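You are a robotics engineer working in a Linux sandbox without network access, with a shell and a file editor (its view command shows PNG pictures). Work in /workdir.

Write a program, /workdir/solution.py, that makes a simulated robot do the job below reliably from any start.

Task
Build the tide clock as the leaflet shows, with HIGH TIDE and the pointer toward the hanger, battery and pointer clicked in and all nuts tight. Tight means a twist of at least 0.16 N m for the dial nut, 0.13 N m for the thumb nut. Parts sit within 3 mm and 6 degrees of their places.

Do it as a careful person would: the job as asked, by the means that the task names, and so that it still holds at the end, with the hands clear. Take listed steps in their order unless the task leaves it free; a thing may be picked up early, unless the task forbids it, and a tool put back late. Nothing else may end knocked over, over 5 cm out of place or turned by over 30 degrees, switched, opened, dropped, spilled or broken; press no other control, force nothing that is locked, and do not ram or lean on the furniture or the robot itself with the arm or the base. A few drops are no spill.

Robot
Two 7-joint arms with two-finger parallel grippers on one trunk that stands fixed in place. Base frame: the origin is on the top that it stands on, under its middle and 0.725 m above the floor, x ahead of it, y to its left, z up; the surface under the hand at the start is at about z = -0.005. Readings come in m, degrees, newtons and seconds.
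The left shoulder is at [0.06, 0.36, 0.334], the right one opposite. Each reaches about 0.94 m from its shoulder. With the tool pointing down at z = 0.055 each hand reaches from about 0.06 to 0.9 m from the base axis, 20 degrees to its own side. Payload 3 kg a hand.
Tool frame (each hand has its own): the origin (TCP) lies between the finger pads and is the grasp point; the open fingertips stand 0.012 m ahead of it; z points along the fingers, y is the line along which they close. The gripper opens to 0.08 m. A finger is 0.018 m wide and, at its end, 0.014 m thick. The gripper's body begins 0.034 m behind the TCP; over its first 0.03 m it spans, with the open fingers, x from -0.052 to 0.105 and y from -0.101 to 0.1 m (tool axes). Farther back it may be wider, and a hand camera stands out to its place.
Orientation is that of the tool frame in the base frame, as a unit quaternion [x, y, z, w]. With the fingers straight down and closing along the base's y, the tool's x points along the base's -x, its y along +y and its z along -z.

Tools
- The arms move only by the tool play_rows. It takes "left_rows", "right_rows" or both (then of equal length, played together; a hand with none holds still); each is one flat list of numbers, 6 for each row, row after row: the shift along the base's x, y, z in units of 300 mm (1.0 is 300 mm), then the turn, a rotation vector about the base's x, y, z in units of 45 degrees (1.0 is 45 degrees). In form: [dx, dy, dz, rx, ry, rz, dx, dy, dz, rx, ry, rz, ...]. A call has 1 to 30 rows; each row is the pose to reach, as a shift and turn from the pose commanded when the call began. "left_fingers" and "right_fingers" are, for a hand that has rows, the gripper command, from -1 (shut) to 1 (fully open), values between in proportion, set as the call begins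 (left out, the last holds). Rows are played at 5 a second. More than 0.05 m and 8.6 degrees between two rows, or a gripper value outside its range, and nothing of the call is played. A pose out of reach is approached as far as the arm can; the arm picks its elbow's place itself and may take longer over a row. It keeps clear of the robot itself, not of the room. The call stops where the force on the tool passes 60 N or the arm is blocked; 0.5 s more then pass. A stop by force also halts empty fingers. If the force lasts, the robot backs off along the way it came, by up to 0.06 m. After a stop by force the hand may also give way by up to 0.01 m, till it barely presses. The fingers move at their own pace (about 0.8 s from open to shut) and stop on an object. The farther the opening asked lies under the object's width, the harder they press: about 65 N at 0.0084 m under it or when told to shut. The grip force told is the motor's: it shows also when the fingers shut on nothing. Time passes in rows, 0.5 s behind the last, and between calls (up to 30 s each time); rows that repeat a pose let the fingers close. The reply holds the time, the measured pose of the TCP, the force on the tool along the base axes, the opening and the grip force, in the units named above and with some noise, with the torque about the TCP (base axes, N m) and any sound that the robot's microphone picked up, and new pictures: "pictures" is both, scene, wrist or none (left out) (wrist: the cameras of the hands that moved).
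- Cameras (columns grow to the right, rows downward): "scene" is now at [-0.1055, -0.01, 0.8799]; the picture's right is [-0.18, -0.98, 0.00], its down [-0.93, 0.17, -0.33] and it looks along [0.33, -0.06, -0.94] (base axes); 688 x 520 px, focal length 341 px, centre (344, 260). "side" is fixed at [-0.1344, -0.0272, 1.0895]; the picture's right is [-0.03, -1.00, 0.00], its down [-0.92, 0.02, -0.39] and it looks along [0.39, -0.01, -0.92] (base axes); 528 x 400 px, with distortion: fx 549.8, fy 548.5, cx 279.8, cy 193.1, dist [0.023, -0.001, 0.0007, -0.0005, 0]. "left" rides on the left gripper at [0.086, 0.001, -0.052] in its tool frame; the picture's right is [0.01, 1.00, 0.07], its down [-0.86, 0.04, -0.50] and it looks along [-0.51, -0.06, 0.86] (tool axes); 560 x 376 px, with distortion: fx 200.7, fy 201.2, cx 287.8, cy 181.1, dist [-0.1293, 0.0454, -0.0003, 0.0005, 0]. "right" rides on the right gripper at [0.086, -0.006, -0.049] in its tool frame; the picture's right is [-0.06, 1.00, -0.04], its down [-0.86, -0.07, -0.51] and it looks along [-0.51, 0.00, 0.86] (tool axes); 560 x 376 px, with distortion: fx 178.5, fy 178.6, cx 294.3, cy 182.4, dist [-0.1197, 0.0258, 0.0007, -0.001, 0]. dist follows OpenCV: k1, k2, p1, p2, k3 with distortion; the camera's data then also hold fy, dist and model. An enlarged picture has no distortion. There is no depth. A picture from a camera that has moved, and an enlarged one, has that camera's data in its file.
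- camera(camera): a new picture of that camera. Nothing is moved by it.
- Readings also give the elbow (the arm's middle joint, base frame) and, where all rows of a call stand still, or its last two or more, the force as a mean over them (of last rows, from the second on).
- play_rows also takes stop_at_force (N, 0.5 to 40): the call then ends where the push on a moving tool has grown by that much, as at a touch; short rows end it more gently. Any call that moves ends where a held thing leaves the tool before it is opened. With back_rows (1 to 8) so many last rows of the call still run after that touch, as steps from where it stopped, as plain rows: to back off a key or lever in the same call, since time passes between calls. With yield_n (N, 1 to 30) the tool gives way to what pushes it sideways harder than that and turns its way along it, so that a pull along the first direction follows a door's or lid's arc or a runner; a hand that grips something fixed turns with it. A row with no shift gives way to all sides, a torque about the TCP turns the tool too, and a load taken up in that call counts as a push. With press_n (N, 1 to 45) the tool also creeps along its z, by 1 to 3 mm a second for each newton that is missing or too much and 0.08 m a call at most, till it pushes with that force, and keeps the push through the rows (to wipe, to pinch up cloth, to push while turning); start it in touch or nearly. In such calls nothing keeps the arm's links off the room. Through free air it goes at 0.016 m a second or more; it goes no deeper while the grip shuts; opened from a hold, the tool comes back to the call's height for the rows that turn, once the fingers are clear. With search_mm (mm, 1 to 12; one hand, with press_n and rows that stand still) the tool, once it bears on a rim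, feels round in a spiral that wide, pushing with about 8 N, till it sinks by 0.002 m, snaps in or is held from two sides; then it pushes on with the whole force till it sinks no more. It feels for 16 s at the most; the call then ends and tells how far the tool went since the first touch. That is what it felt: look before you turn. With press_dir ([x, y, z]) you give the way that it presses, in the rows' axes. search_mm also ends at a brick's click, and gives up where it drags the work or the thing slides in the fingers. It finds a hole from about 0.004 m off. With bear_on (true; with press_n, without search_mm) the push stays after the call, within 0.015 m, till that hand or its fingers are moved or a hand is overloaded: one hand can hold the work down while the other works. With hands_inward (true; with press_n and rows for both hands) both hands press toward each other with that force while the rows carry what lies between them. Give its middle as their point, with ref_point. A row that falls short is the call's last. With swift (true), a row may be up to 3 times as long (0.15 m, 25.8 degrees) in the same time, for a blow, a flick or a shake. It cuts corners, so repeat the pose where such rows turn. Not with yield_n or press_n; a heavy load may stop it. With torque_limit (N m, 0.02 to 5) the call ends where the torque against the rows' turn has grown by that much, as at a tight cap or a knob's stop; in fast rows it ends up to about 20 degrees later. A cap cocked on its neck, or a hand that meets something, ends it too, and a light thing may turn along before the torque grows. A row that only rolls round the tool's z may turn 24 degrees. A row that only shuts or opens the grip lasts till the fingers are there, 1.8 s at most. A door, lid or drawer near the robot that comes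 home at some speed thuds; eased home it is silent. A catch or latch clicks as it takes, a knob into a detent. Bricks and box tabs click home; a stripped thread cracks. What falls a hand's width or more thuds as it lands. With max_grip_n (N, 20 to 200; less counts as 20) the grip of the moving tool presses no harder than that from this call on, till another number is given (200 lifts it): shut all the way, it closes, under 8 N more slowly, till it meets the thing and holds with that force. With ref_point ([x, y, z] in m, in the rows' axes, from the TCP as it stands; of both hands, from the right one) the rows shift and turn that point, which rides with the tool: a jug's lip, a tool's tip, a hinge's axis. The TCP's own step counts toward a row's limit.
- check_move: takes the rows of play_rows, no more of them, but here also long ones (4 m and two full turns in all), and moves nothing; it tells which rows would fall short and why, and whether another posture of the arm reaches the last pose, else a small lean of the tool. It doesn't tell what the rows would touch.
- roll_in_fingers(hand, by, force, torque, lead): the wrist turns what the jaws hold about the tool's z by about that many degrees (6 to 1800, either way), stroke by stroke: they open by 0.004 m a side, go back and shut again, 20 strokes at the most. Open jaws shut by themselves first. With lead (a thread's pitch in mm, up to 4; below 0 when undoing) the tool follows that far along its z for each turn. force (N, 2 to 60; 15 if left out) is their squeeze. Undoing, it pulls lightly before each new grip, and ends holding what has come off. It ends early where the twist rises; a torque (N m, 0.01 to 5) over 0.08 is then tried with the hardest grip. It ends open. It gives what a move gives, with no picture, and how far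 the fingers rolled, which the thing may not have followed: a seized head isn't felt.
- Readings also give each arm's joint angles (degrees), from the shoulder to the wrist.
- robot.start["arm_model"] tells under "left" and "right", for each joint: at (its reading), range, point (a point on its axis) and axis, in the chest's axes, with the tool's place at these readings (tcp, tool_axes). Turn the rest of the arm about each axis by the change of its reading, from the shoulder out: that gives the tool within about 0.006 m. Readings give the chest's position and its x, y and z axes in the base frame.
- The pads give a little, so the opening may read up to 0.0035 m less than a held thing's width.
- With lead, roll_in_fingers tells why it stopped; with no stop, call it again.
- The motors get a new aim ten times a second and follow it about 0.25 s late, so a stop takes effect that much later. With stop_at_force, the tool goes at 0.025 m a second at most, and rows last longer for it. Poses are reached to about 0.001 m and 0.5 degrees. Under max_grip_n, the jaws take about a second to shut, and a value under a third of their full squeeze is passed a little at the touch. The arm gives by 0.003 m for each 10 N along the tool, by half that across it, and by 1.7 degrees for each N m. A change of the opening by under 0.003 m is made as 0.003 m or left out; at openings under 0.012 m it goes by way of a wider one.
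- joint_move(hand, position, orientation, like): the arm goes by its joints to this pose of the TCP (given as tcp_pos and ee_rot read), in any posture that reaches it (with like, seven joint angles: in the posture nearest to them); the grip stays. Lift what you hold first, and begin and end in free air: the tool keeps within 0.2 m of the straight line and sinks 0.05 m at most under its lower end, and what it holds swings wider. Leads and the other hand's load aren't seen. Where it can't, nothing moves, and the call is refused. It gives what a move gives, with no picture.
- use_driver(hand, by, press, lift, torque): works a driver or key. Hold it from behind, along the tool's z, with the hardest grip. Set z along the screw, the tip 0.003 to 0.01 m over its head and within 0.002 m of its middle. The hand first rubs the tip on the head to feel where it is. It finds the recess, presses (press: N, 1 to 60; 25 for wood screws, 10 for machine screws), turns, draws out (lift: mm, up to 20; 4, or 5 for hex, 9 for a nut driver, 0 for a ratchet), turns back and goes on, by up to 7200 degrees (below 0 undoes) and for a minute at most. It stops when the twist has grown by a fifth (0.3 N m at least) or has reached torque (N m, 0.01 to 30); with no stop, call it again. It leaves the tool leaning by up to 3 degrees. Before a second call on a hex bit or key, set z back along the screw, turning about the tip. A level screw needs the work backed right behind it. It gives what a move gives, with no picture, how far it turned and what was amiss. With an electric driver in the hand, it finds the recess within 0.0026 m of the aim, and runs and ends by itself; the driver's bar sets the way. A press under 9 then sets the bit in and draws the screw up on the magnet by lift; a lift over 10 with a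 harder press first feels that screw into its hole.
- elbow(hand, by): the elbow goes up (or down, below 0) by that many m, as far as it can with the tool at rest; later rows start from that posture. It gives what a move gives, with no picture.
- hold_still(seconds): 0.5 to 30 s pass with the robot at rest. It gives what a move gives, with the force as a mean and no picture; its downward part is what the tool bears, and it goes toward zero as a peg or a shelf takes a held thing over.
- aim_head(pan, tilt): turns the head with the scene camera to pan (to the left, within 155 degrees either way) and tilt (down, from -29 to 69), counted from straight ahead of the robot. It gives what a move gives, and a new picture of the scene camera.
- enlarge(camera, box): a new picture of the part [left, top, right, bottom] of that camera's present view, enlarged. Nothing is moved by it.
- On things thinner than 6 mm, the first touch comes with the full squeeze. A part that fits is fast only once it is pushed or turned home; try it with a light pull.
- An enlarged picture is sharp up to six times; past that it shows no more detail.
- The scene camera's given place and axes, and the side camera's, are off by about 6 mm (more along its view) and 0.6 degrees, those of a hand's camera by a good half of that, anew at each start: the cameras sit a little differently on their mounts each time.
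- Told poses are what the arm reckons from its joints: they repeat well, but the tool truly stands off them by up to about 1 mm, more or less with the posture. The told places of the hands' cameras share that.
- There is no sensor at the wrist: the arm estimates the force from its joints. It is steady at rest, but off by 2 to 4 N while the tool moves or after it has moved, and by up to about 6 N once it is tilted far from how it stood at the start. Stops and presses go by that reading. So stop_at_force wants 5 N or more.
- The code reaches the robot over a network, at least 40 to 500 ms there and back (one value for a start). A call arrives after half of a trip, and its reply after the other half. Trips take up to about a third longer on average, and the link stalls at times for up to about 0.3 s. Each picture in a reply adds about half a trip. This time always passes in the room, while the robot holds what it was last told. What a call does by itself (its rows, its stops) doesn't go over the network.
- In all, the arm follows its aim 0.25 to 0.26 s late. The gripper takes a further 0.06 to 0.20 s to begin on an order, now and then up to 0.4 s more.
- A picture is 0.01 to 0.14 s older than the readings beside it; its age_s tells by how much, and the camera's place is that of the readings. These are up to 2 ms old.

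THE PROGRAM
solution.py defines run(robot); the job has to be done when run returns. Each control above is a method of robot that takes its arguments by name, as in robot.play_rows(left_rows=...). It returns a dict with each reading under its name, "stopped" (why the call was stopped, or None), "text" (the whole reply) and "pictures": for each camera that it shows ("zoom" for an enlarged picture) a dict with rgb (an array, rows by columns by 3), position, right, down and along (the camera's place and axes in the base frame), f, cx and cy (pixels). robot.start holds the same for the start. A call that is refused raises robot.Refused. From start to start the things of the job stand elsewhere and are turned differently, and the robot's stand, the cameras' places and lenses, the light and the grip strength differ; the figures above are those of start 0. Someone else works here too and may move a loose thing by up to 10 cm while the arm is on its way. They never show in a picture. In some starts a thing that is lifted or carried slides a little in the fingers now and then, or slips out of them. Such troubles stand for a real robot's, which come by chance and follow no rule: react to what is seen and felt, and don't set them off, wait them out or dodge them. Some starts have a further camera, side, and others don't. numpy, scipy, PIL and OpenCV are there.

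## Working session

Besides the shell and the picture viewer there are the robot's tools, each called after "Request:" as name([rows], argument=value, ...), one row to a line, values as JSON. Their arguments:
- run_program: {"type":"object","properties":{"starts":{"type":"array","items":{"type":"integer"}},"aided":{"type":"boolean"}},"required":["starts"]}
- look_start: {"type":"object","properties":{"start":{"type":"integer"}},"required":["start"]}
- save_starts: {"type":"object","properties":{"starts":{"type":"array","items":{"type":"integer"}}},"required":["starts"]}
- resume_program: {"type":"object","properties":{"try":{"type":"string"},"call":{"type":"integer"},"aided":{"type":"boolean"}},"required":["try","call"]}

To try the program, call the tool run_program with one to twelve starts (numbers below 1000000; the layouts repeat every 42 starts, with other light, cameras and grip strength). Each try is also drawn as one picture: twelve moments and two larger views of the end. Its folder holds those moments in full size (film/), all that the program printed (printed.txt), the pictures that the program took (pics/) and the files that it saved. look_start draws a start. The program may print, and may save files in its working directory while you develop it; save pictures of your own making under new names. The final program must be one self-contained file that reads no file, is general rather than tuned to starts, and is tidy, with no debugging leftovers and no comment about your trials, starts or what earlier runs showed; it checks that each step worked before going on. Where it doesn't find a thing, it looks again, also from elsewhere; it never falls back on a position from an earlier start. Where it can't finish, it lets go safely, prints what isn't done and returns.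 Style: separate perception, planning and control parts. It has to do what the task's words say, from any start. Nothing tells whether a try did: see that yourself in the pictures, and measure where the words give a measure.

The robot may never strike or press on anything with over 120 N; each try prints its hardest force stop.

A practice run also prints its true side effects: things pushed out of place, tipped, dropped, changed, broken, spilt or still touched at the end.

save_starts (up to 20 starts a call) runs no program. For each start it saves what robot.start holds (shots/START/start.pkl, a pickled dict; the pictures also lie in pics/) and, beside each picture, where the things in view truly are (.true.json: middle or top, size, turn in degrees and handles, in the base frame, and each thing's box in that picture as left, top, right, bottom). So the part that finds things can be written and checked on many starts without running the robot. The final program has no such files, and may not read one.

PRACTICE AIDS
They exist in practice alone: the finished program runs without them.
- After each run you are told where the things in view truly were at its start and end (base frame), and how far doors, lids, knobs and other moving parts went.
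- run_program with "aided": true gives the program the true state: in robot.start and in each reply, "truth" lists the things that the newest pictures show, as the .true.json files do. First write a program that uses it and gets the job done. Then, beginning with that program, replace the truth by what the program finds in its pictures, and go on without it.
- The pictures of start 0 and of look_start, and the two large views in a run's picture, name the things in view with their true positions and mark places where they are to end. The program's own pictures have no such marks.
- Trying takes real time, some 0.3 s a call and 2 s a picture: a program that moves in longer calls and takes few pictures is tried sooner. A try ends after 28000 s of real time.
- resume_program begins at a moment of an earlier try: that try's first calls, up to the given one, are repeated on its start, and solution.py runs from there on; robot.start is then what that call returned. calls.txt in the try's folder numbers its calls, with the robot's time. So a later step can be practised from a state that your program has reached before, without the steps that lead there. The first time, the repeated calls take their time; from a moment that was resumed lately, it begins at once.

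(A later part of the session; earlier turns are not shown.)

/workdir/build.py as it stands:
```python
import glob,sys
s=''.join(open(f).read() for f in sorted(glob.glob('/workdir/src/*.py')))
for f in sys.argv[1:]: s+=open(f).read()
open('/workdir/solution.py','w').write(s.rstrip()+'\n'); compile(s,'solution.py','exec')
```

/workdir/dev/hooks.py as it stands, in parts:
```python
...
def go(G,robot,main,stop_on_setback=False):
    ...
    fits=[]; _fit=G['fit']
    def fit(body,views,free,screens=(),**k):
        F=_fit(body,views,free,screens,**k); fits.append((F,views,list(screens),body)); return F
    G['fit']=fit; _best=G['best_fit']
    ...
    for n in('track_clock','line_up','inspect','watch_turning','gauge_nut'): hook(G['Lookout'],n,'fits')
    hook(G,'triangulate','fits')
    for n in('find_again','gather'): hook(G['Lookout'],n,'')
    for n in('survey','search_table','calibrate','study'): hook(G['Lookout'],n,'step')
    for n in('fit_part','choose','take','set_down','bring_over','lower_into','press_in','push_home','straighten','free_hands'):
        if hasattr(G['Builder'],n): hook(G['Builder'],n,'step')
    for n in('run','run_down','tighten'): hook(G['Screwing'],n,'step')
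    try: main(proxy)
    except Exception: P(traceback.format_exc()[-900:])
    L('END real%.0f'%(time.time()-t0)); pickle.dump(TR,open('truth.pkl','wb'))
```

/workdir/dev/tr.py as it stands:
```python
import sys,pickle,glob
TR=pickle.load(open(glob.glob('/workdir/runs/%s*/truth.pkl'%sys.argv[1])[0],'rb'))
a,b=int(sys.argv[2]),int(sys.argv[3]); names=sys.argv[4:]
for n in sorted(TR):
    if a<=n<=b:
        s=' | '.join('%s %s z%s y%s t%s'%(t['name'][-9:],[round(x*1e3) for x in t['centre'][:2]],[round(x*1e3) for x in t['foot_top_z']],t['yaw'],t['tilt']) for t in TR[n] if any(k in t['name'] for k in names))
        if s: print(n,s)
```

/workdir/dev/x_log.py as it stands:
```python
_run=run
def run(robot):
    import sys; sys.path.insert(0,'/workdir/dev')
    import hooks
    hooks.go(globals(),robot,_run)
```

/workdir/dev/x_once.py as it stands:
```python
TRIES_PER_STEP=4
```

Request:
run_program(starts=[10,21,22,32,39,68,42,29], aided=true)

```text
start 10: the program ran to its end; ended at 84 s after 55 calls; force stops 0; side effects: tc works is still touched; picture: runs/037_start10/film.png
truly, at the start (base frame, m): wooden clock case middle [0.298, -0.148, 0.031], turned 148.0 degrees; clock movement middle [0.135, 0.171, 0.021], turned -165.0 degrees; tide dial middle [0.407, -0.434, 0.003], turned 0.0 degrees; porthole ring middle [0.402, 0.057, 0.006], turned 148.0 degrees; clock battery middle [0.251, 0.07, 0.004], turned -69.0 degrees; dial nut middle [0.488, -0.117, 0.001], turned 19.0 degrees; clock pointer middle [0.47, -0.177, 0.003], turned 143.0 degrees; thumb nut middle [0.173, -0.359, 0.003], turned 89.0 degrees; thumb nut middle [0.32, -0.316, 0.003], turned -171.0 degrees; leaflet middle [0.637, -0.071, 0.139], turned -88.0 degrees
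truly, at the end (base frame, m): wooden clock case middle [0.298, -0.148, 0.031], turned 148.0 degrees; clock movement middle [0.312, -0.126, 0.107], turned 148.0 degrees; tide dial middle [0.407, -0.434, 0.003], turned 0.0 degrees; porthole ring middle [0.402, 0.057, 0.006], turned 148.0 degrees; clock battery middle [0.251, 0.07, 0.004], turned -69.0 degrees; dial nut middle [0.488, -0.117, 0.001], turned 19.0 degrees; clock pointer middle [0.47, -0.177, 0.003], turned 143.0 degrees; thumb nut middle [0.173, -0.359, 0.003], turned 89.0 degrees; thumb nut middle [0.32, -0.316, 0.003], turned -171.0 degrees; leaflet middle [0.637, -0.071, 0.139], turned -88.0 degrees
[55] arm):
       ~~~~~~~~~~~~~~~~~~~~~~~~^^^^^
  File "/workdir/dev/hooks.py", line 71, in w
    try: r=f(*a,**k); return r
           ~^^^^^^^^
  File "solution.py", line 1972, in track_clock
    self.fix_clock(view, screens)
    ~~~~~~~~~~~~~~^^^^^^^^^^^^^^^
  File "solution.py", line 1957, in fix_clock
    found = best_fit([guide.swung(angle) for angle in turns], [view], freedom(xy=0.6 * MM, z=0.5 * MM, yaw=max(turns) / 2),
                     [*screens, *pieces], CLOSE_REACH, bias=0.12)
  File "/workdir/dev/hooks.py", line 33, in best_fit
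    i=len(fits); F=_best(*a,**k); fits[i:]=[x for x in fits[i:] if x[0] is F]; return F
                   ~~~~~^^^^^^^^
  File "solution.py", line 801, in best_fit
    fits = [fit(guess, *args, **options) for guess in guesses]
            ~~~^^^^^^^^^^^^^^^^^^^^^^^^^
TypeError: go.<locals>.fit() takes from 3 to 4 positional arguments but 5 were given

start 21: the program ran to its end; ended at 228 s after 155 calls; force stops 0; side effects: tc works is still touched; picture: runs/037_start21/film.png
truly, at the start (base frame, m): wooden clock case middle [0.411, 0.148, 0.028], turned -161.0 degrees; clock movement middle [0.212, 0.428, 0.018], turned 69.0 degrees; tide dial middle [0.158, 0.141, -0.001], turned 161.0 degrees; porthole ring middle [0.415, -0.055, 0.003], turned 171.0 degrees; clock battery middle [0.357, 0.339, 0.0], turned -75.0 degrees; dial nut middle [0.214, 0.02, -0.003], turned 124.0 degrees; clock pointer middle [0.219, -0.124, 0.0], turned -125.0 degrees; thumb nut middle [0.079, -0.002, 0.0], turned -143.0 degrees; thumb nut middle [0.261, -0.042, 0.0], turned 31.0 degrees; leaflet middle [0.631, 0.112, 0.128], turned -93.0 degrees
truly, at the end (base frame, m): wooden clock case middle [0.411, 0.148, 0.028], turned -161.0 degrees; clock movement middle [0.403, 0.173, 0.104], turned -161.0 degrees; tide dial middle [0.158, 0.141, -0.001], turned 161.0 degrees; porthole ring middle [0.415, -0.055, 0.003], turned 171.0 degrees; clock battery middle [0.357, 0.339, 0.0], turned -75.0 degrees; dial nut middle [0.214, 0.02, -0.003], turned 124.0 degrees; clock pointer middle [0.219, -0.124, 0.0], turned -125.0 degrees; thumb nut middle [0.079, -0.002, 0.0], turned -143.0 degrees; thumb nut middle [0.261, -0.042, 0.0], turned 31.0 degrees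; leaflet middle [0.631, 0.112, 0.128], turned -93.0 degrees
[155] arm):
       ~~~~~~~~~~~~~~~~~~~~~~~~^^^^^
  File "/workdir/dev/hooks.py", line 71, in w
    try: r=f(*a,**k); return r
           ~^^^^^^^^
  File "solution.py", line 1972, in track_clock
    self.fix_clock(view, screens)
    ~~~~~~~~~~~~~~^^^^^^^^^^^^^^^
  File "solution.py", line 1957, in fix_clock
    found = best_fit([guide.swung(angle) for angle in turns], [view], freedom(xy=0.6 * MM, z=0.5 * MM, yaw=max(turns) / 2),
                     [*screens, *pieces], CLOSE_REACH, bias=0.12)
  File "/workdir/dev/hooks.py", line 33, in best_fit
    i=len(fits); F=_best(*a,**k); fits[i:]=[x for x in fits[i:] if x[0] is F]; return F
                   ~~~~~^^^^^^^^
  File "solution.py", line 801, in best_fit
    fits = [fit(guess, *args, **options) for guess in guesses]
            ~~~^^^^^^^^^^^^^^^^^^^^^^^^^
TypeError: go.<locals>.fit() takes from 3 to 4 positional arguments but 5 were given

start 22: the program ran to its end; ended at 89 s after 67 calls; force stops 0; side effects: tc works is still touched; picture: runs/037_start22/film.png
truly, at the start (base frame, m): wooden clock case middle [0.295, -0.121, 0.033], turned 101.0 degrees; clock movement middle [0.116, 0.008, 0.023], turned -140.0 degrees; tide dial middle [0.413, 0.107, 0.005], turned 107.0 degrees; porthole ring middle [0.365, -0.401, 0.009], turned -73.0 degrees; clock battery middle [0.24, 0.047, 0.006], turned -120.0 degrees; dial nut middle [0.221, -0.207, 0.004], turned -113.0 degrees; clock pointer middle [0.446, -0.217, 0.006], turned 92.0 degrees; thumb nut middle [0.31, -0.293, 0.006], turned 48.0 degrees; leaflet middle [0.625, -0.184, 0.123], turned -95.0 degrees
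truly, at the end (base frame, m): wooden clock case middle [0.295, -0.121, 0.033], turned 101.0 degrees; clock movement middle [0.32, -0.116, 0.106], turned 101.0 degrees; tide dial middle [0.413, 0.107, 0.005], turned 107.0 degrees; porthole ring middle [0.365, -0.401, 0.009], turned -73.0 degrees; clock battery middle [0.24, 0.047, 0.006], turned -120.0 degrees; dial nut middle [0.221, -0.207, 0.004], turned -113.0 degrees; clock pointer middle [0.446, -0.217, 0.006], turned 92.0 degrees; thumb nut middle [0.31, -0.293, 0.006], turned 48.0 degrees; leaflet middle [0.625, -0.184, 0.123], turned -95.0 degrees
[67] arm):
       ~~~~~~~~~~~~~~~~~~~~~~~~^^^^^
  File "/workdir/dev/hooks.py", line 71, in w
    try: r=f(*a,**k); return r
           ~^^^^^^^^
  File "solution.py", line 1972, in track_clock
    self.fix_clock(view, screens)
    ~~~~~~~~~~~~~~^^^^^^^^^^^^^^^
  File "solution.py", line 1957, in fix_clock
    found = best_fit([guide.swung(angle) for angle in turns], [view], freedom(xy=0.6 * MM, z=0.5 * MM, yaw=max(turns) / 2),
                     [*screens, *pieces], CLOSE_REACH, bias=0.12)
  File "/workdir/dev/hooks.py", line 33, in best_fit
    i=len(fits); F=_best(*a,**k); fits[i:]=[x for x in fits[i:] if x[0] is F]; return F
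                   ~~~~~^^^^^^^^
  File "solution.py", line 801, in best_fit
    fits = [fit(guess, *args, **options) for guess in guesses]
            ~~~^^^^^^^^^^^^^^^^^^^^^^^^^
TypeError: go.<locals>.fit() takes from 3 to 4 positional arguments but 5 were given

start 32: the program ran to its end; ended at 94 s after 61 calls; force stops 0; side effects: tc works is still touched; picture: runs/037_start32/film.png
truly, at the start (base frame, m): wooden clock case middle [0.389, -0.195, 0.028], turned 9.0 degrees; clock movement middle [0.359, 0.039, 0.018], turned -153.0 degrees; tide dial middle [0.427, 0.179, 0.0], turned 61.0 degrees; porthole ring middle [0.467, -0.443, 0.004], turned -89.0 degrees; clock battery middle [0.216, -0.118, 0.001], turned 9.0 degrees; clock pointer middle [0.28, 0.041, 0.001], turned -178.0 degrees; thumb nut middle [0.261, -0.409, 0.001], turned -168.0 degrees; thumb nut middle [0.256, -0.277, 0.001], turned 153.0 degrees; leaflet middle [0.633, -0.061, 0.126], turned -93.0 degrees
truly, at the end (base frame, m): wooden clock case middle [0.389, -0.195, 0.028], turned 9.0 degrees; clock movement middle [0.392, -0.22, 0.102], turned 8.0 degrees; tide dial middle [0.427, 0.179, 0.0], turned 61.0 degrees; porthole ring middle [0.467, -0.443, 0.004], turned -89.0 degrees; clock battery middle [0.216, -0.118, 0.001], turned 9.0 degrees; dial nut middle [0.152, -0.492, -0.001], turned -159.0 degrees; clock pointer middle [0.28, 0.041, 0.001], turned -178.0 degrees; thumb nut middle [0.261, -0.409, 0.001], turned -168.0 degrees; thumb nut middle [0.256, -0.277, 0.001], turned 153.0 degrees; leaflet middle [0.633, -0.061, 0.126], turned -93.0 degrees
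[61] arm):
       ~~~~~~~~~~~~~~~~~~~~~~~~^^^^^
  File "/workdir/dev/hooks.py", line 71, in w
    try: r=f(*a,**k); return r
           ~^^^^^^^^
  File "solution.py", line 1972, in track_clock
    self.fix_clock(view, screens)
    ~~~~~~~~~~~~~~^^^^^^^^^^^^^^^
  File "solution.py", line 1957, in fix_clock
    found = best_fit([guide.swung(angle) for angle in turns], [view], freedom(xy=0.6 * MM, z=0.5 * MM, yaw=max(turns) / 2),
                     [*screens, *pieces], CLOSE_REACH, bias=0.12)
  File "/workdir/dev/hooks.py", line 33, in best_fit
    i=len(fits); F=_best(*a,**k); fits[i:]=[x for x in fits[i:] if x[0] is F]; return F
                   ~~~~~^^^^^^^^
  File "solution.py", line 801, in best_fit
    fits = [fit(guess, *args, **options) for guess in guesses]
            ~~~^^^^^^^^^^^^^^^^^^^^^^^^^
TypeError: go.<locals>.fit() takes from 3 to 4 positional arguments but 5 were given

start 39: the program ran to its end; ended at 133 s after 122 calls; force stops 0; side effects: tc works is still touched; picture: runs/037_start39/film.png
truly, at the start (base frame, m): wooden clock case middle [0.27, -0.049, 0.03], turned -56.0 degrees; clock movement middle [0.105, 0.18, 0.021], turned -24.0 degrees; tide dial middle [0.364, 0.21, 0.003], turned 174.0 degrees; porthole ring middle [0.407, -0.269, 0.006], turned 83.0 degrees; clock battery middle [0.132, -0.255, 0.003], turned 16.0 degrees; dial nut middle [0.299, 0.102, 0.001], turned -71.0 degrees; clock pointer middle [0.197, 0.146, 0.003], turned 7.0 degrees; thumb nut middle [0.215, -0.307, 0.003], turned 10.0 degrees; thumb nut middle [0.29, -0.203, 0.003], turned -169.0 degrees; leaflet middle [0.596, -0.015, 0.14], turned -84.0 degrees
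truly, at the end (base frame, m): wooden clock case middle [0.27, -0.049, 0.03], turned -56.0 degrees; clock movement middle [0.249, -0.064, 0.106], turned -56.0 degrees; tide dial middle [0.364, 0.21, 0.003], turned 174.0 degrees; porthole ring middle [0.407, -0.269, 0.006], turned 83.0 degrees; clock battery middle [0.132, -0.255, 0.003], turned 16.0 degrees; dial nut middle [0.299, 0.102, 0.001], turned -71.0 degrees; clock pointer middle [0.197, 0.146, 0.003], turned 7.0 degrees; thumb nut middle [0.215, -0.307, 0.003], turned 10.0 degrees; thumb nut middle [0.29, -0.203, 0.003], turned -169.0 degrees; leaflet middle [0.596, -0.015, 0.14], turned -84.0 degrees
[122] arm):
       ~~~~~~~~~~~~~~~~~~~~~~~~^^^^^
  File "/workdir/dev/hooks.py", line 71, in w
    try: r=f(*a,**k); return r
           ~^^^^^^^^
  File "solution.py", line 1972, in track_clock
    self.fix_clock(view, screens)
    ~~~~~~~~~~~~~~^^^^^^^^^^^^^^^
  File "solution.py", line 1957, in fix_clock
    found = best_fit([guide.swung(angle) for angle in turns], [view], freedom(xy=0.6 * MM, z=0.5 * MM, yaw=max(turns) / 2),
                     [*screens, *pieces], CLOSE_REACH, bias=0.12)
  File "/workdir/dev/hooks.py", line 33, in best_fit
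    i=len(fits); F=_best(*a,**k); fits[i:]=[x for x in fits[i:] if x[0] is F]; return F
                   ~~~~~^^^^^^^^
  File "solution.py", line 801, in best_fit
    fits = [fit(guess, *args, **options) for guess in guesses]
            ~~~^^^^^^^^^^^^^^^^^^^^^^^^^
TypeError: go.<locals>.fit() takes from 3 to 4 positional arguments but 5 were given

start 68: the program ran to its end; ended at 106 s after 67 calls; force stops 0; side effects: tc works is still touched; picture: runs/037_start68/film.png
truly, at the start (base frame, m): wooden clock case middle [0.322, -0.098, 0.03], turned -33.0 degrees; clock movement middle [0.088, -0.108, 0.021], turned -114.0 degrees; tide dial middle [0.506, -0.238, 0.003], turned -90.0 degrees; porthole ring middle [0.18, 0.078, 0.007], turned 23.0 degrees; clock battery middle [0.126, 0.008, 0.004], turned -21.0 degrees; dial nut middle [0.676, -0.315, 0.002], turned -120.0 degrees; clock pointer middle [0.521, -0.42, 0.004], turned 149.0 degrees; thumb nut middle [0.21, -0.194, 0.004], turned 152.0 degrees; thumb nut middle [0.474, -0.452, 0.004], turned 110.0 degrees; leaflet middle [0.467, 0.145, 0.131], turned -45.0 degrees
truly, at the end (base frame, m): wooden clock case middle [0.322, -0.098, 0.03], turned -33.0 degrees; clock movement middle [0.308, -0.119, 0.102], turned -33.0 degrees; tide dial middle [0.506, -0.238, 0.003], turned -90.0 degrees; porthole ring middle [0.18, 0.078, 0.007], turned 23.0 degrees; clock battery middle [0.126, 0.008, 0.004], turned -21.0 degrees; dial nut middle [0.676, -0.315, 0.002], turned -120.0 degrees; clock pointer middle [0.521, -0.42, 0.004], turned 149.0 degrees; thumb nut middle [0.21, -0.194, 0.004], turned 152.0 degrees; thumb nut middle [0.474, -0.452, 0.004], turned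 110.0 degrees; leaflet middle [0.467, 0.145, 0.131], turned -45.0 degrees
[67] arm):
       ~~~~~~~~~~~~~~~~~~~~~~~~^^^^^
  File "/workdir/dev/hooks.py", line 71, in w
    try: r=f(*a,**k); return r
           ~^^^^^^^^
  File "solution.py", line 1972, in track_clock
    self.fix_clock(view, screens)
    ~~~~~~~~~~~~~~^^^^^^^^^^^^^^^
  File "solution.py", line 1957, in fix_clock
    found = best_fit([guide.swung(angle) for angle in turns], [view], freedom(xy=0.6 * MM, z=0.5 * MM, yaw=max(turns) / 2),
                     [*screens, *pieces], CLOSE_REACH, bias=0.12)
  File "/workdir/dev/hooks.py", line 33, in best_fit
    i=len(fits); F=_best(*a,**k); fits[i:]=[x for x in fits[i:] if x[0] is F]; return F
                   ~~~~~^^^^^^^^
  File "solution.py", line 801, in best_fit
    fits = [fit(guess, *args, **options) for guess in guesses]
            ~~~^^^^^^^^^^^^^^^^^^^^^^^^^
TypeError: go.<locals>.fit() takes from 3 to 4 positional arguments but 5 were given

start 42: the program ran to its end; ended at 142 s after 94 calls; force stops 0; side effects: tc works is still touched; picture: runs/037_start42/film.png
truly, at the start (base frame, m): wooden clock case middle [0.24, -0.028, 0.025], turned -89.0 degrees; clock movement middle [0.082, 0.231, 0.017], turned 103.0 degrees; tide dial middle [0.289, -0.373, 0.0], turned 96.0 degrees; porthole ring middle [0.401, 0.292, 0.004], turned -169.0 degrees; clock battery middle [0.226, 0.281, 0.007], turned -98.0 degrees; clock pointer middle [0.158, -0.185, 0.001], turned -151.0 degrees; thumb nut middle [0.123, 0.004, 0.001], turned 36.0 degrees; thumb nut middle [0.066, -0.208, 0.001], turned 153.0 degrees; leaflet middle [0.529, -0.029, 0.128], turned -103.0 degrees
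truly, at the end (base frame, m): wooden clock case middle [0.24, -0.028, 0.025], turned -89.0 degrees; clock movement middle [0.218, -0.028, 0.095], turned -90.0 degrees; tide dial middle [0.289, -0.373, 0.0], turned 96.0 degrees; porthole ring middle [0.401, 0.292, 0.004], turned -169.0 degrees; clock battery middle [0.226, 0.281, 0.007], turned -98.0 degrees; dial nut middle [0.129, -0.449, -0.001], turned 39.0 degrees; clock pointer middle [0.158, -0.185, 0.001], turned -151.0 degrees; thumb nut middle [0.123, 0.004, 0.001], turned 36.0 degrees; thumb nut middle [0.066, -0.208, 0.001], turned 153.0 degrees; leaflet middle [0.529, -0.029, 0.128], turned -103.0 degrees
[94] arm):
       ~~~~~~~~~~~~~~~~~~~~~~~~^^^^^
  File "/workdir/dev/hooks.py", line 71, in w
    try: r=f(*a,**k); return r
           ~^^^^^^^^
  File "solution.py", line 1972, in track_clock
    self.fix_clock(view, screens)
    ~~~~~~~~~~~~~~^^^^^^^^^^^^^^^
  File "solution.py", line 1957, in fix_clock
    found = best_fit([guide.swung(angle) for angle in turns], [view], freedom(xy=0.6 * MM, z=0.5 * MM, yaw=max(turns) / 2),
                     [*screens, *pieces], CLOSE_REACH, bias=0.12)
  File "/workdir/dev/hooks.py", line 33, in best_fit
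    i=len(fits); F=_best(*a,**k); fits[i:]=[x for x in fits[i:] if x[0] is F]; return F
                   ~~~~~^^^^^^^^
  File "solution.py", line 801, in best_fit
    fits = [fit(guess, *args, **options) for guess in guesses]
            ~~~^^^^^^^^^^^^^^^^^^^^^^^^^
TypeError: go.<locals>.fit() takes from 3 to 4 positional arguments but 5 were given

start 29: the program ran to its end; ended at 102 s after 57 calls; force stops 0; side effects: tc works is still touched; picture: runs/037_start29/film.png
truly, at the start (base frame, m): wooden clock case middle [0.162, 0.117, 0.026], turned -10.0 degrees; clock movement middle [0.347, 0.164, 0.017], turned 28.0 degrees; tide dial middle [0.371, 0.376, 0.0], turned -106.0 degrees; porthole ring middle [0.359, -0.325, 0.003], turned 146.0 degrees; clock battery middle [0.239, 0.291, 0.007], turned -93.0 degrees; dial nut middle [0.113, -0.119, -0.001], turned 173.0 degrees; clock pointer middle [0.184, -0.262, 0.001], turned -40.0 degrees; thumb nut middle [0.306, -0.178, 0.001], turned -50.0 degrees; thumb nut middle [0.307, -0.009, 0.001], turned 125.0 degrees; leaflet middle [0.583, 0.102, 0.137], turned -88.0 degrees
truly, at the end (base frame, m): wooden clock case middle [0.162, 0.117, 0.026], turned -10.0 degrees; clock movement middle [0.158, 0.093, 0.098], turned -10.0 degrees; tide dial middle [0.371, 0.376, 0.0], turned -106.0 degrees; porthole ring middle [0.359, -0.325, 0.003], turned 146.0 degrees; clock battery middle [0.239, 0.291, 0.007], turned -93.0 degrees; dial nut middle [0.113, -0.119, -0.001], turned 173.0 degrees; clock pointer middle [0.184, -0.262, 0.001], turned -40.0 degrees; thumb nut middle [0.306, -0.178, 0.001], turned -50.0 degrees; thumb nut middle [0.307, -0.009, 0.001], turned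 125.0 degrees; leaflet middle [0.583, 0.102, 0.137], turned -88.0 degrees
[57] arm):
       ~~~~~~~~~~~~~~~~~~~~~~~~^^^^^
  File "/workdir/dev/hooks.py", line 71, in w
    try: r=f(*a,**k); return r
           ~^^^^^^^^
  File "solution.py", line 1972, in track_clock
    self.fix_clock(view, screens)
    ~~~~~~~~~~~~~~^^^^^^^^^^^^^^^
  File "solution.py", line 1957, in fix_clock
    found = best_fit([guide.swung(angle) for angle in turns], [view], freedom(xy=0.6 * MM, z=0.5 * MM, yaw=max(turns) / 2),
                     [*screens, *pieces], CLOSE_REACH, bias=0.12)
  File "/workdir/dev/hooks.py", line 33, in best_fit
    i=len(fits); F=_best(*a,**k); fits[i:]=[x for x in fits[i:] if x[0] is F]; return F
                   ~~~~~^^^^^^^^
  File "solution.py", line 801, in best_fit
    fits = [fit(guess, *args, **options) for guess in guesses]
            ~~~^^^^^^^^^^^^^^^^^^^^^^^^^
TypeError: go.<locals>.fit() takes from 3 to 4 positional arguments but 5 were given
```

```bash
cd /workdir; sed -i 's/def fit(body,views,free,screens=(),\*\*k):/def fit(body,views,free,screens=(),*a,**k):/; s/F=_fit(body,views,free,screens,\*\*k)/F=_fit(body,views,free,screens,*a,**k)/; s/except Exception: P(traceback.format_exc()\[-900:\])/except Exception: L(traceback.format_exc()); P(traceback.format_exc()[-250:])/' dev/hooks.py; python build.py dev/x_once.py dev/x_log.py; Q=1 W=150 ./lf 037_start21 1 9; W=120 ./lg 037_start21 | grep -v seen | grep 'move\|PRINT'; W=120 ./lg 037_start39 | grep ' move \|PRINT'
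```

```text
  1    1   . l 2 [479.3 387.4 360.4] F [-0.2 0.9 -0.3] Tz 0.08 w80.0 q [-5, -24, 1, 139, 0, 65, -4] 
  2    2   . r 1 [640.5 -19.7 359.5] F [-0.1 -0.4 -0.7] Tz -0.29 w80.0 q [26, 22, 5, 85, -2, 73, 32] 
  2    2 >> survey  real1
  3    2   . check left ok
  4    3   . joint l 0 [463.5 381.0 393.9] F [-0.6 1.0 -1.8] Tz 0.1 w80.0 q [-3, -28, 0, 137, 0, 70, -2] 
  5    5   . joint l 0 [399.9 359.6 529.8] F [1.6 0.1 -1.7] Tz 0.12 w80.0 q [0, -38, 0, 125, 0, 93, 0] 
  6    5   . check right ok
  7    6   . joint r 0 [587.2 -165.7 416.4] F [1.0 -0.1 -1.1] Tz -0.16 w80.0 q [19, 0, 1, 106, 0, 74, 20] 
  8    8   . joint r 0 [503.8 -281.0 473.6] F [-0.2 0.7 -1.5] Tz -0.14 w80.0 q [10, -20, 0, 119, 0, 81, 10] 
  9    9   . joint r 0 [400.3 -360.4 530.0] F [0.4 0.1 -0.1] Tz -0.18 w80.0 q [0, -38, 0, 125, 0, 93, 0] 
 16   11 >> fit_part movement  real66
 16   11 >> search_table movement  real66
 81  134 >> choose movement movement  real172
 83  134 >> study  movement    real174
 87  141   find_again False movement [208.2 429.6 -7.5] yaw69.1 sc0.73 ERR[6.1 79.1 -0.5] y1.1
 88  141   find_again True movement [202.4 350.6 -7.5] yaw68.4 sc0.67 ERR[0.4 -0.0 -0.5] y0.4
 92  146   find_again True movement [202.7 350.8 -7.5] yaw68.1 sc0.77 ERR[0.6 0.2 -0.5] y0.1
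 98  152 >> study  movement    real188
105  163   find_again True movement [201.3 351.7 -7.5] yaw67.9 sc0.69 ERR[-0.8 1.1 -0.5] y-0.1
107  163   move right table [ 0  0 28] 270 pitch -30 cost0.98
107  163 >> take  movement   real198
111  169   triangulate movement [202.3 351.2 -6.2] yaw68.5 d [1.0 -0.5 1.2] sc0.68 n346 ERR[0.2 0.6 0.8] y0.5
111  169   triangulate movement [202.3 351.2 -6.2] yaw68.5 d [-0.0 -0.0 0.0] sc0.67 n172 ERR[0.2 0.6 0.8] y0.5
127  200 >> choose movement movement  real229
134  200 >> study  movement    real232
140  208   find_again True movement [525.9 -204.6 -7.5] yaw-71.6 sc0.83 ERR[-0.1 0.1 -0.5] y0.4
142  208   move right clock [ 0  0 28] 0 pitch 0.0 cost0.14
142  208 >> take  movement   real238
146  214   triangulate movement [525.9 -204.5 -6.3] yaw-71.6 d [0.1 0.1 1.2] sc0.71 n334 ERR[-0.1 0.2 0.7] y0.4
146  214   triangulate movement [525.9 -204.4 -6.3] yaw-71.6 d [-0.0 0.1 0.0] sc0.77 n171 ERR[-0.1 0.3 0.7] y0.4
150  220 >> bring_over  movement  real246
155  228 PRINT arm):
 87   72   move right table [ 0  0 28] 330 pitch -21 cost0.53
110  114   move right clock [ 0  0 28] 285 pitch 0.0 cost0.24
122  132 PRINT arm):
```

Request:
run_program(starts=[10,21,22,32,39,68,42,29], aided=true)

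```text
start 10: the program ran to its end; ended at 819 s after 943 calls; force stops 0; side effects: none; picture: runs/038_start10/film.png
truly, at the start (base frame, m): wooden clock case middle [0.298, -0.148, 0.031], turned 148.0 degrees; clock movement middle [0.135, 0.171, 0.021], turned -165.0 degrees; tide dial middle [0.407, -0.434, 0.003], turned 0.0 degrees; porthole ring middle [0.402, 0.057, 0.006], turned 148.0 degrees; clock battery middle [0.251, 0.07, 0.004], turned -69.0 degrees; dial nut middle [0.488, -0.117, 0.001], turned 19.0 degrees; clock pointer middle [0.47, -0.177, 0.003], turned 143.0 degrees; thumb nut middle [0.173, -0.359, 0.003], turned 89.0 degrees; thumb nut middle [0.32, -0.316, 0.003], turned -171.0 degrees; leaflet middle [0.637, -0.071, 0.139], turned -88.0 degrees
truly, at the end (base frame, m): wooden clock case middle [0.242, -0.133, 0.031], turned 85.0 degrees; clock movement middle [0.267, -0.135, 0.028], turned 85.0 degrees; tide dial middle [0.263, -0.134, 0.037], turned 87.0 degrees; porthole ring middle [0.263, -0.134, 0.042], turned 85.0 degrees; clock battery middle [0.285, -0.137, 0.023], turned 85.0 degrees; dial nut middle [0.263, -0.135, 0.039], turned -94.0 degrees; clock pointer middle [0.245, -0.133, 0.051], turned 85.0 degrees; thumb nut middle [0.173, -0.359, 0.003], turned 89.0 degrees; thumb nut middle [0.269, -0.063, 0.058], turned 70.0 degrees
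[120] Setback: the dial is no longer under the hand
[679] Setback: no hand can get at the thumb nut
[763] Setback: no hand can get at the thumb nut
[847] Setback: no hand can get at the thumb nut
[943] Setback: no hand can get at the thumb nut
[943] Not done: second thumb nut

start 21: the program ran to its end; ended at 1059 s after 894 calls; force stops 0; side effects: none; picture: runs/038_start21/film.png
truly, at the start (base frame, m): wooden clock case middle [0.411, 0.148, 0.028], turned -161.0 degrees; clock movement middle [0.212, 0.428, 0.018], turned 69.0 degrees; tide dial middle [0.158, 0.141, -0.001], turned 161.0 degrees; porthole ring middle [0.415, -0.055, 0.003], turned 171.0 degrees; clock battery middle [0.357, 0.339, 0.0], turned -75.0 degrees; dial nut middle [0.214, 0.02, -0.003], turned 124.0 degrees; clock pointer middle [0.219, -0.124, 0.0], turned -125.0 degrees; thumb nut middle [0.079, -0.002, 0.0], turned -143.0 degrees; thumb nut middle [0.261, -0.042, 0.0], turned 31.0 degrees; leaflet middle [0.631, 0.112, 0.128], turned -93.0 degrees
truly, at the end (base frame, m): wooden clock case middle [0.415, 0.161, 0.028], turned 100.0 degrees; clock movement middle [0.441, 0.165, 0.025], turned 99.0 degrees; tide dial middle [0.436, 0.164, 0.034], turned 100.0 degrees; porthole ring middle [0.437, 0.164, 0.039], turned -80.0 degrees; clock battery middle [0.458, 0.168, 0.019], turned 99.0 degrees; dial nut middle [0.436, 0.164, 0.035], turned 81.0 degrees; clock pointer middle [0.419, 0.161, 0.048], turned 100.0 degrees; thumb nut middle [0.449, 0.093, 0.056], turned 153.0 degrees; thumb nut middle [0.424, 0.237, 0.056], turned 18.0 degrees
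[894] The tide clock is built.

start 22: the program ran to its end; ended at 1013 s after 971 calls; force stops 0; side effects: none; picture: runs/038_start22/film.png
truly, at the start (base frame, m): wooden clock case middle [0.295, -0.121, 0.033], turned 101.0 degrees; clock movement middle [0.116, 0.008, 0.023], turned -140.0 degrees; tide dial middle [0.413, 0.107, 0.005], turned 107.0 degrees; porthole ring middle [0.365, -0.401, 0.009], turned -73.0 degrees; clock battery middle [0.24, 0.047, 0.006], turned -120.0 degrees; dial nut middle [0.221, -0.207, 0.004], turned -113.0 degrees; clock pointer middle [0.446, -0.217, 0.006], turned 92.0 degrees; thumb nut middle [0.31, -0.293, 0.006], turned 48.0 degrees; leaflet middle [0.625, -0.184, 0.123], turned -95.0 degrees
truly, at the end (base frame, m): wooden clock case middle [0.302, -0.101, 0.033], turned -18.0 degrees; clock movement middle [0.294, -0.126, 0.03], turned -18.0 degrees; tide dial middle [0.296, -0.122, 0.039], turned -17.0 degrees; porthole ring middle [0.295, -0.122, 0.043], turned 162.0 degrees; clock battery middle [0.289, -0.143, 0.025], turned -18.0 degrees; dial nut middle [0.295, -0.122, 0.04], turned 95.0 degrees; clock pointer middle [0.301, -0.106, 0.053], turned -18.0 degrees; thumb nut middle [0.228, -0.1, 0.06], turned -99.0 degrees; thumb nut middle [0.362, -0.144, 0.06], turned -78.0 degrees
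[66] Setback: the right hand did not get through: stopped in row 4 (right hand): the held thing left the tool; the commanded pose is now the measured one
[971] The tide clock is built.

start 32: the program ran to its end; ended at 686 s after 603 calls; force stops 0; side effects: none; picture: runs/038_start32/film.png
truly, at the start (base frame, m): wooden clock case middle [0.389, -0.195, 0.028], turned 9.0 degrees; clock movement middle [0.359, 0.039, 0.018], turned -153.0 degrees; tide dial middle [0.427, 0.179, 0.0], turned 61.0 degrees; porthole ring middle [0.467, -0.443, 0.004], turned -89.0 degrees; clock battery middle [0.216, -0.118, 0.001], turned 9.0 degrees; clock pointer middle [0.28, 0.041, 0.001], turned -178.0 degrees; thumb nut middle [0.261, -0.409, 0.001], turned -168.0 degrees; thumb nut middle [0.256, -0.277, 0.001], turned 153.0 degrees; leaflet middle [0.633, -0.061, 0.126], turned -93.0 degrees
truly, at the end (base frame, m): wooden clock case middle [0.403, -0.195, 0.028], turned -39.0 degrees; clock movement middle [0.387, -0.216, 0.025], turned -39.0 degrees; tide dial middle [0.39, -0.212, 0.034], turned -37.0 degrees; porthole ring middle [0.39, -0.21, 0.049], turned -41.0 degrees; clock battery middle [0.376, -0.229, 0.02], turned -39.0 degrees; dial nut middle [0.389, -0.212, 0.035], turned -86.0 degrees; clock pointer middle [0.4, -0.199, 0.047], turned -39.0 degrees; thumb nut middle [0.261, -0.409, 0.001], turned -168.0 degrees; thumb nut middle [0.256, -0.277, 0.001], turned 153.0 degrees
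[583] Setback: the ring is not in its place
[595] Setback: the case is not to be seen
[599] Setback: the case is not to be seen
[603] Setback: the case is not to be seen
[603] Not done: ring, first thumb nut, second thumb nut

start 39: the program ran to its end; ended at 533 s after 620 calls; force stops 0; side effects: none; picture: runs/038_start39/film.png
truly, at the start (base frame, m): wooden clock case middle [0.27, -0.049, 0.03], turned -56.0 degrees; clock movement middle [0.105, 0.18, 0.021], turned -24.0 degrees; tide dial middle [0.364, 0.21, 0.003], turned 174.0 degrees; porthole ring middle [0.407, -0.269, 0.006], turned 83.0 degrees; clock battery middle [0.132, -0.255, 0.003], turned 16.0 degrees; dial nut middle [0.299, 0.102, 0.001], turned -71.0 degrees; clock pointer middle [0.197, 0.146, 0.003], turned 7.0 degrees; thumb nut middle [0.215, -0.307, 0.003], turned 10.0 degrees; thumb nut middle [0.29, -0.203, 0.003], turned -169.0 degrees; leaflet middle [0.596, -0.015, 0.14], turned -84.0 degrees
truly, at the end (base frame, m): wooden clock case middle [0.27, -0.049, 0.03], turned -56.0 degrees; clock movement middle [0.249, -0.064, 0.027], turned -56.0 degrees; tide dial middle [0.364, 0.21, 0.003], turned 174.0 degrees; porthole ring middle [0.407, -0.269, 0.006], turned 83.0 degrees; clock battery middle [0.132, -0.255, 0.003], turned 16.0 degrees; dial nut middle [0.299, 0.102, 0.001], turned -71.0 degrees; clock pointer middle [0.197, 0.146, 0.003], turned 7.0 degrees; thumb nut middle [0.442, -0.058, 0.003], turned 174.0 degrees; thumb nut middle [0.437, 0.023, 0.003], turned -21.0 degrees
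[428] Setback: no hand can get at the battery
[485] Setback: no hand can get at the battery
[553] Setback: no hand can get at the battery
[620] Setback: no hand can get at the battery
[620] Not done: battery, dial, dial nut, pointer, ring, first thumb nut, second thumb nut

start 68: the program ran to its end; ended at 316 s after 205 calls; force stops 0; side effects: none; picture: runs/038_start68/film.png
truly, at the start (base frame, m): wooden clock case middle [0.322, -0.098, 0.03], turned -33.0 degrees; clock movement middle [0.088, -0.108, 0.021], turned -114.0 degrees; tide dial middle [0.506, -0.238, 0.003], turned -90.0 degrees; porthole ring middle [0.18, 0.078, 0.007], turned 23.0 degrees; clock battery middle [0.126, 0.008, 0.004], turned -21.0 degrees; dial nut middle [0.676, -0.315, 0.002], turned -120.0 degrees; clock pointer middle [0.521, -0.42, 0.004], turned 149.0 degrees; thumb nut middle [0.21, -0.194, 0.004], turned 152.0 degrees; thumb nut middle [0.474, -0.452, 0.004], turned 110.0 degrees; leaflet middle [0.467, 0.145, 0.131], turned -45.0 degrees
truly, at the end (base frame, m): wooden clock case middle [0.322, -0.098, 0.03], turned -33.0 degrees; clock movement middle [0.308, -0.119, 0.027], turned -33.0 degrees; tide dial middle [0.506, -0.238, 0.003], turned -90.0 degrees; porthole ring middle [0.181, 0.076, 0.007], turned 22.0 degrees; clock battery middle [0.057, -0.025, 0.004], turned -80.0 degrees; dial nut middle [0.676, -0.315, 0.002], turned -120.0 degrees; clock pointer middle [0.521, -0.42, 0.004], turned 149.0 degrees; thumb nut middle [0.21, -0.194, 0.004], turned 152.0 degrees; thumb nut middle [0.474, -0.452, 0.004], turned 110.0 degrees
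[98] Setback: the left hand was stopped on its way up: stopped in row 4 (left hand): the held thing left the tool; the commanded pose is now the measured one
[145] Setback: no hand can get at the battery
[171] Setback: no hand can get at the battery
[197] Setback: no hand can get at the battery
[205] Not done: battery, dial, dial nut, pointer, ring, first thumb nut, second thumb nut

start 42: the program ran to its end; ended at 1474 s after 1111 calls; force stops 0; side effects: none; picture: runs/038_start42/film.png
truly, at the start (base frame, m): wooden clock case middle [0.24, -0.028, 0.025], turned -89.0 degrees; clock movement middle [0.082, 0.231, 0.017], turned 103.0 degrees; tide dial middle [0.289, -0.373, 0.0], turned 96.0 degrees; porthole ring middle [0.401, 0.292, 0.004], turned -169.0 degrees; clock battery middle [0.226, 0.281, 0.007], turned -98.0 degrees; clock pointer middle [0.158, -0.185, 0.001], turned -151.0 degrees; thumb nut middle [0.123, 0.004, 0.001], turned 36.0 degrees; thumb nut middle [0.066, -0.208, 0.001], turned 153.0 degrees; leaflet middle [0.529, -0.029, 0.128], turned -103.0 degrees
truly, at the end (base frame, m): wooden clock case middle [0.239, -0.055, 0.025], turned 174.0 degrees; clock movement middle [0.241, -0.032, 0.023], turned 174.0 degrees; tide dial middle [0.24, -0.036, 0.031], turned 174.0 degrees; porthole ring middle [0.24, -0.035, 0.035], turned -6.0 degrees; clock battery middle [0.243, -0.016, 0.018], turned 173.0 degrees; clock pointer middle [0.239, -0.051, 0.043], turned 174.0 degrees; thumb nut middle [0.178, -0.029, 0.05], turned -35.0 degrees; thumb nut middle [0.304, -0.043, 0.05], turned 163.0 degrees
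[95] Setback: the left hand did not get through: stopped in row 3 (left hand): the force on the tool changed by as much as was asked; the commanded pose now lies on the row's line, as far along as the tool got
[630] Setback: the thumb nut is no longer under the hand
[659] Setback: the thumb nut is no longer under the hand
[688] Setback: the thumb nut is no longer under the hand
[1111] The tide clock is built.

start 29: the program ran to its end; ended at 1301 s after 942 calls; force stops 0; side effects: none; picture: runs/038_start29/film.png
truly, at the start (base frame, m): wooden clock case middle [0.162, 0.117, 0.026], turned -10.0 degrees; clock movement middle [0.347, 0.164, 0.017], turned 28.0 degrees; tide dial middle [0.371, 0.376, 0.0], turned -106.0 degrees; porthole ring middle [0.359, -0.325, 0.003], turned 146.0 degrees; clock battery middle [0.239, 0.291, 0.007], turned -93.0 degrees; dial nut middle [0.113, -0.119, -0.001], turned 173.0 degrees; clock pointer middle [0.184, -0.262, 0.001], turned -40.0 degrees; thumb nut middle [0.306, -0.178, 0.001], turned -50.0 degrees; thumb nut middle [0.307, -0.009, 0.001], turned 125.0 degrees; leaflet middle [0.583, 0.102, 0.137], turned -88.0 degrees
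truly, at the end (base frame, m): wooden clock case middle [0.167, 0.105, 0.026], turned -81.0 degrees; clock movement middle [0.144, 0.101, 0.023], turned -81.0 degrees; tide dial middle [0.148, 0.102, 0.032], turned -79.0 degrees; porthole ring middle [0.147, 0.101, 0.036], turned -82.0 degrees; clock battery middle [0.128, 0.099, 0.018], turned -81.0 degrees; dial nut middle [0.148, 0.102, 0.033], turned 173.0 degrees; clock pointer middle [0.164, 0.104, 0.045], turned -81.0 degrees; thumb nut middle [0.157, 0.037, 0.051], turned -35.0 degrees; thumb nut middle [0.137, 0.167, 0.051], turned 179.0 degrees
[50] Setback: the movement is no longer under the hand
[942] The tide clock is built.
```

```bash
cd /workdir; W=150 ./lf 038_start32 540 584 | grep -v 'check\|track_clock' | tail -42; python dev/tr.py 038_start32 548 584 'wooden clock case' 'porthole ring' 'tide dial' | uniq -f1; ls runs/038_start32/ov_5[5-8]*
```

```text
546  617   line_up case [391.1 -215.5 -5.8] yaw-41.5 d [-0.3 -0.3 0.0] sc0.90 n70 ERR[0.1 0.5 0.2] y-0.5
547  618   . r 1 [404.4 -147.7 79.4] F [1.2 -0.5 -1.5] Tz 0.07 w24.4 
548  623   . r 30 [404.9 -147.6 62.0] F [1.0 0.2 -0.1] Tz 0.14 w24.4 stopped in row 21 (right hand): FORCE
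549  624   . r 1 [405.2 -147.6 61.0] F [0.0 1.8 3.2] Tz 0.09 w24.4 
550  627   . r 20 [405.1 -148.2 49.8] F [-0.5 0.9 -0.1] Tz 0.11 w24.4 stopped in row 15 (right hand): FORCE
551  628   . r 1 [405.2 -148.1 49.9] F [-1.2 -2.2 5.2] Tz -0.21 w24.4 
552  628   line_up ring [392.3 -215.7 34.8] yaw138.4 tilt0.8 d [0.0 -0.1 -0.1] sc0.19 n88 ERR[1.3 -0.7 7.8] y-0.6 truetilt8
552  628   line_up ring [392.5 -216.0 35.6] yaw136.7 tilt9.4 d [-1.0 -0.0 0.3] sc0.45 n84 ERR[1.5 -1.0 8.6] y-2.3 truetilt8
554  630   . r 2 [403.8 -148.5 83.4] F [1.5 0.1 -0.7] Tz -0.1 w24.4 
555  630   line_up ring [391.4 -216.0 67.1] yaw139.3 tilt0.3 d [-0.2 0.0 0.2] sc0.43 n85 ERR[-0.6 0.0 0.1] y-2.7 truetilt2
555  630   line_up ring [393.0 -217.1 72.3] yaw140.9 tilt3.4 d [-0.1 0.3 -0.5] sc0.61 n72 ERR[1.0 -1.1 5.3] y-1.1 truetilt2
555  630   line_up case [390.5 -215.5 -5.7] yaw-40.8 d [-0.6 0.2 0.1] sc0.90 n68 ERR[0.5 -0.5 0.3] y0.2
556  631   . r 1 [402.3 -147.4 79.0] F [1.4 0.4 -0.4] Tz 0.05 w24.4 
557  636   . r 30 [403.0 -147.3 65.0] F [-0.2 0.6 0.2] Tz 0.03 w24.4 stopped in row 18 (right hand): FORCE
558  636   . r 1 [403.1 -147.6 63.9] F [1.0 -0.5 0.3] Tz -0.02 w24.4 
559  638   . r 24 [403.3 -147.4 63.6] F [1.4 0.5 -0.7] Tz 0.15 w24.4 stopped in row 2 (right hand): FORCE
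560  638   . r 1 [402.8 -147.2 61.8] F [1.7 0.9 -1.2] Tz 0.29 w24.4 
561  643   . r 23 [403.1 -146.7 48.0] F [0.5 -1.3 0.1] Tz 0.24 w24.4 stopped in row 18 (right hand): FORCE
562  644   . r 1 [402.9 -146.8 47.5] F [-0.2 -1.1 3.3] Tz 0.24 w24.4 
563  644   line_up ring [390.4 -214.6 33.2] yaw139.3 tilt0.6 d [-0.3 0.1 -0.1] sc0.52 n80 ERR[0.4 -0.6 4.2] y-0.7 truetilt1
563  644   line_up ring [390.5 -214.1 32.0] yaw138.7 tilt1.3 d [0.4 -0.2 1.5] sc0.79 n84 ERR[0.5 -0.1 3.0] y-1.3 truetilt1
563  644   landed at 37.35 off [0.1 1.5 3.4]
564  645   . r 1 [402.9 -146.8 47.7] F [1.1 -0.8 2.5] Tz 0.32 w24.4 
565  646   . r 1 [403.1 -146.3 47.9] F [0.2 0.7 4.5] Tz 0.27 w28.2 
566  648   . r 3 [403.1 -146.5 112.4] F [0.2 0.5 1.0] Tz -0.08 w28.4 
566  648 >> study  case   real1010
568  649   . r 5 [369.5 -218.2 206.0] F [1.7 -0.9 0.0] Tz -0.03 w28.4 
569  649   find_again True case [388.7 -212.3 -5.8] yaw-38.9 sc0.58 ERR[-1.0 -0.8 0.2] y0.1
571  649 >> study  case   real1016
573  656   . r 18 [400.7 -209.0 206.1] F [1.2 -0.5 1.7] Tz -0.03 w28.4 
574  659   . r 11 [419.1 -204.6 206.1] F [0.7 0.0 1.4] Tz -0.03 w28.4 
575  659   find_again True case [389.2 -211.2 -5.8] yaw-38.9 sc0.59 ERR[-0.5 0.3 0.2] y0.1
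577  659 >> study  case   real1025
579  667   . r 23 [368.5 -198.7 205.7] F [1.9 -0.1 0.6] Tz -0.03 w28.4 
580  668   . r 3 [364.1 -198.4 206.1] F [2.2 0.2 0.6] Tz 0.03 w28.4 
581  668   find_again True case [388.7 -212.0 -5.8] yaw-38.9 sc0.57 ERR[-0.9 -0.5 0.2] y0.1
583  668   inspect ring [390.6 -210.2 29.2] yaw-41.5 d [-0.3 -0.4 0.6] sc0.38 n270 ERR[0.6 -0.2 1.2] y-0.5 truetilt9
583  668   inspect ring [392.5 -210.2 28.8] yaw-38.6 d [0.3 0.3 0.2] sc0.32 n264 ERR[2.5 -0.2 0.8] y2.4 truetilt9
583  668   inspect ring [390.4 -210.5 28.5] yaw-41.1 d [-0.3 -0.1 -0.0] sc0.37 n271 ERR[0.4 -0.5 0.5] y-0.1 truetilt9
583  668 PRINT Setback: the ring is not in its place
583  668 >> free_hands  real1033
584  671   . r 1 [364.1 -198.5 206.0] F [2.2 0.1 0.6] Tz 0.03 w28.4 
548 lock case [405, -200] z[-6, 61] y-41.0 t0 | tide dial [392, -215] z[28, 40] y-40.0 t0 | hole ring [392, -215] z[45, 70] y-40.0 t2
549 lock case [405, -200] z[-6, 61] y-41.0 t0 | tide dial [392, -215] z[28, 40] y-40.0 t0 | hole ring [392, -215] z[43, 70] y-40.0 t3
550 lock case [405, -200] z[-6, 61] y-41.0 t0 | tide dial [392, -215] z[28, 40] y-40.0 t0 | hole ring [391, -215] z[27, 71] y-41.0 t8
554 lock case [404, -199] z[-6, 61] y-41.0 t0 | tide dial [391, -215] z[28, 40] y-39.0 t0 | hole ring [392, -216] z[67, 94] y-38.0 t2
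556 lock case [404, -199] z[-6, 61] y-41.0 t0 | tide dial [391, -215] z[28, 40] y-39.0 t0 | hole ring [389, -215] z[61, 84] y-40.0 t1
557 lock case [404, -199] z[-6, 61] y-41.0 t0 | tide dial [391, -215] z[28, 40] y-39.0 t0 | hole ring [390, -215] z[47, 71] y-40.0 t1
558 lock case [404, -199] z[-6, 61] y-41.0 t0 | tide dial [391, -215] z[28, 40] y-39.0 t0 | hole ring [390, -215] z[46, 71] y-40.0 t1
560 lock case [404, -199] z[-6, 61] y-40.0 t0 | tide dial [391, -214] z[28, 40] y-39.0 t0 | hole ring [389, -214] z[43, 67] y-40.0 t1
561 lock case [404, -199] z[-6, 61] y-40.0 t0 | tide dial [391, -214] z[28, 40] y-39.0 t0 | hole ring [390, -214] z[30, 54] y-40.0 t1
562 lock case [404, -199] z[-6, 61] y-40.0 t0 | tide dial [391, -214] z[28, 40] y-39.0 t0 | hole ring [390, -214] z[29, 54] y-40.0 t1
564 lock case [404, -199] z[-6, 61] y-40.0 t0 | tide dial [391, -214] z[28, 40] y-39.0 t0 | hole ring [390, -214] z[30, 54] y-40.0 t1
565 lock case [404, -199] z[-6, 61] y-40.0 t0 | tide dial [390, -215] z[28, 40] y-39.0 t0 | hole ring [390, -214] z[28, 50] y-40.0 t1
566 lock case [403, -195] z[-6, 61] y-39.0 t0 | tide dial [390, -212] z[28, 40] y-37.0 t0 | hole ring [390, -210] z[27, 71] y-41.0 t9
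568 lock case [403, -195] z[-6, 61] y-39.0 t0 | tide dial [390, -212] z[28, 40] y-37.0 t0 | hole ring [390, -210] z[28, 71] y-41.0 t9
runs/038_start32/ov_552_line_up.jpg
runs/038_start32/ov_553_track_clock.jpg
runs/038_start32/ov_555_line_up.jpg
runs/038_start32/ov_563_line_up.jpg
runs/038_start32/ov_569_find_again.jpg
runs/038_start32/ov_570_track_clock.jpg
runs/038_start32/ov_571_inspect.jpg
runs/038_start32/ov_575_find_again.jpg
runs/038_start32/ov_576_track_clock.jpg
runs/038_start32/ov_577_inspect.jpg
runs/038_start32/ov_581_find_again.jpg
runs/038_start32/ov_582_track_clock.jpg
runs/038_start32/ov_583_inspect.jpg
```

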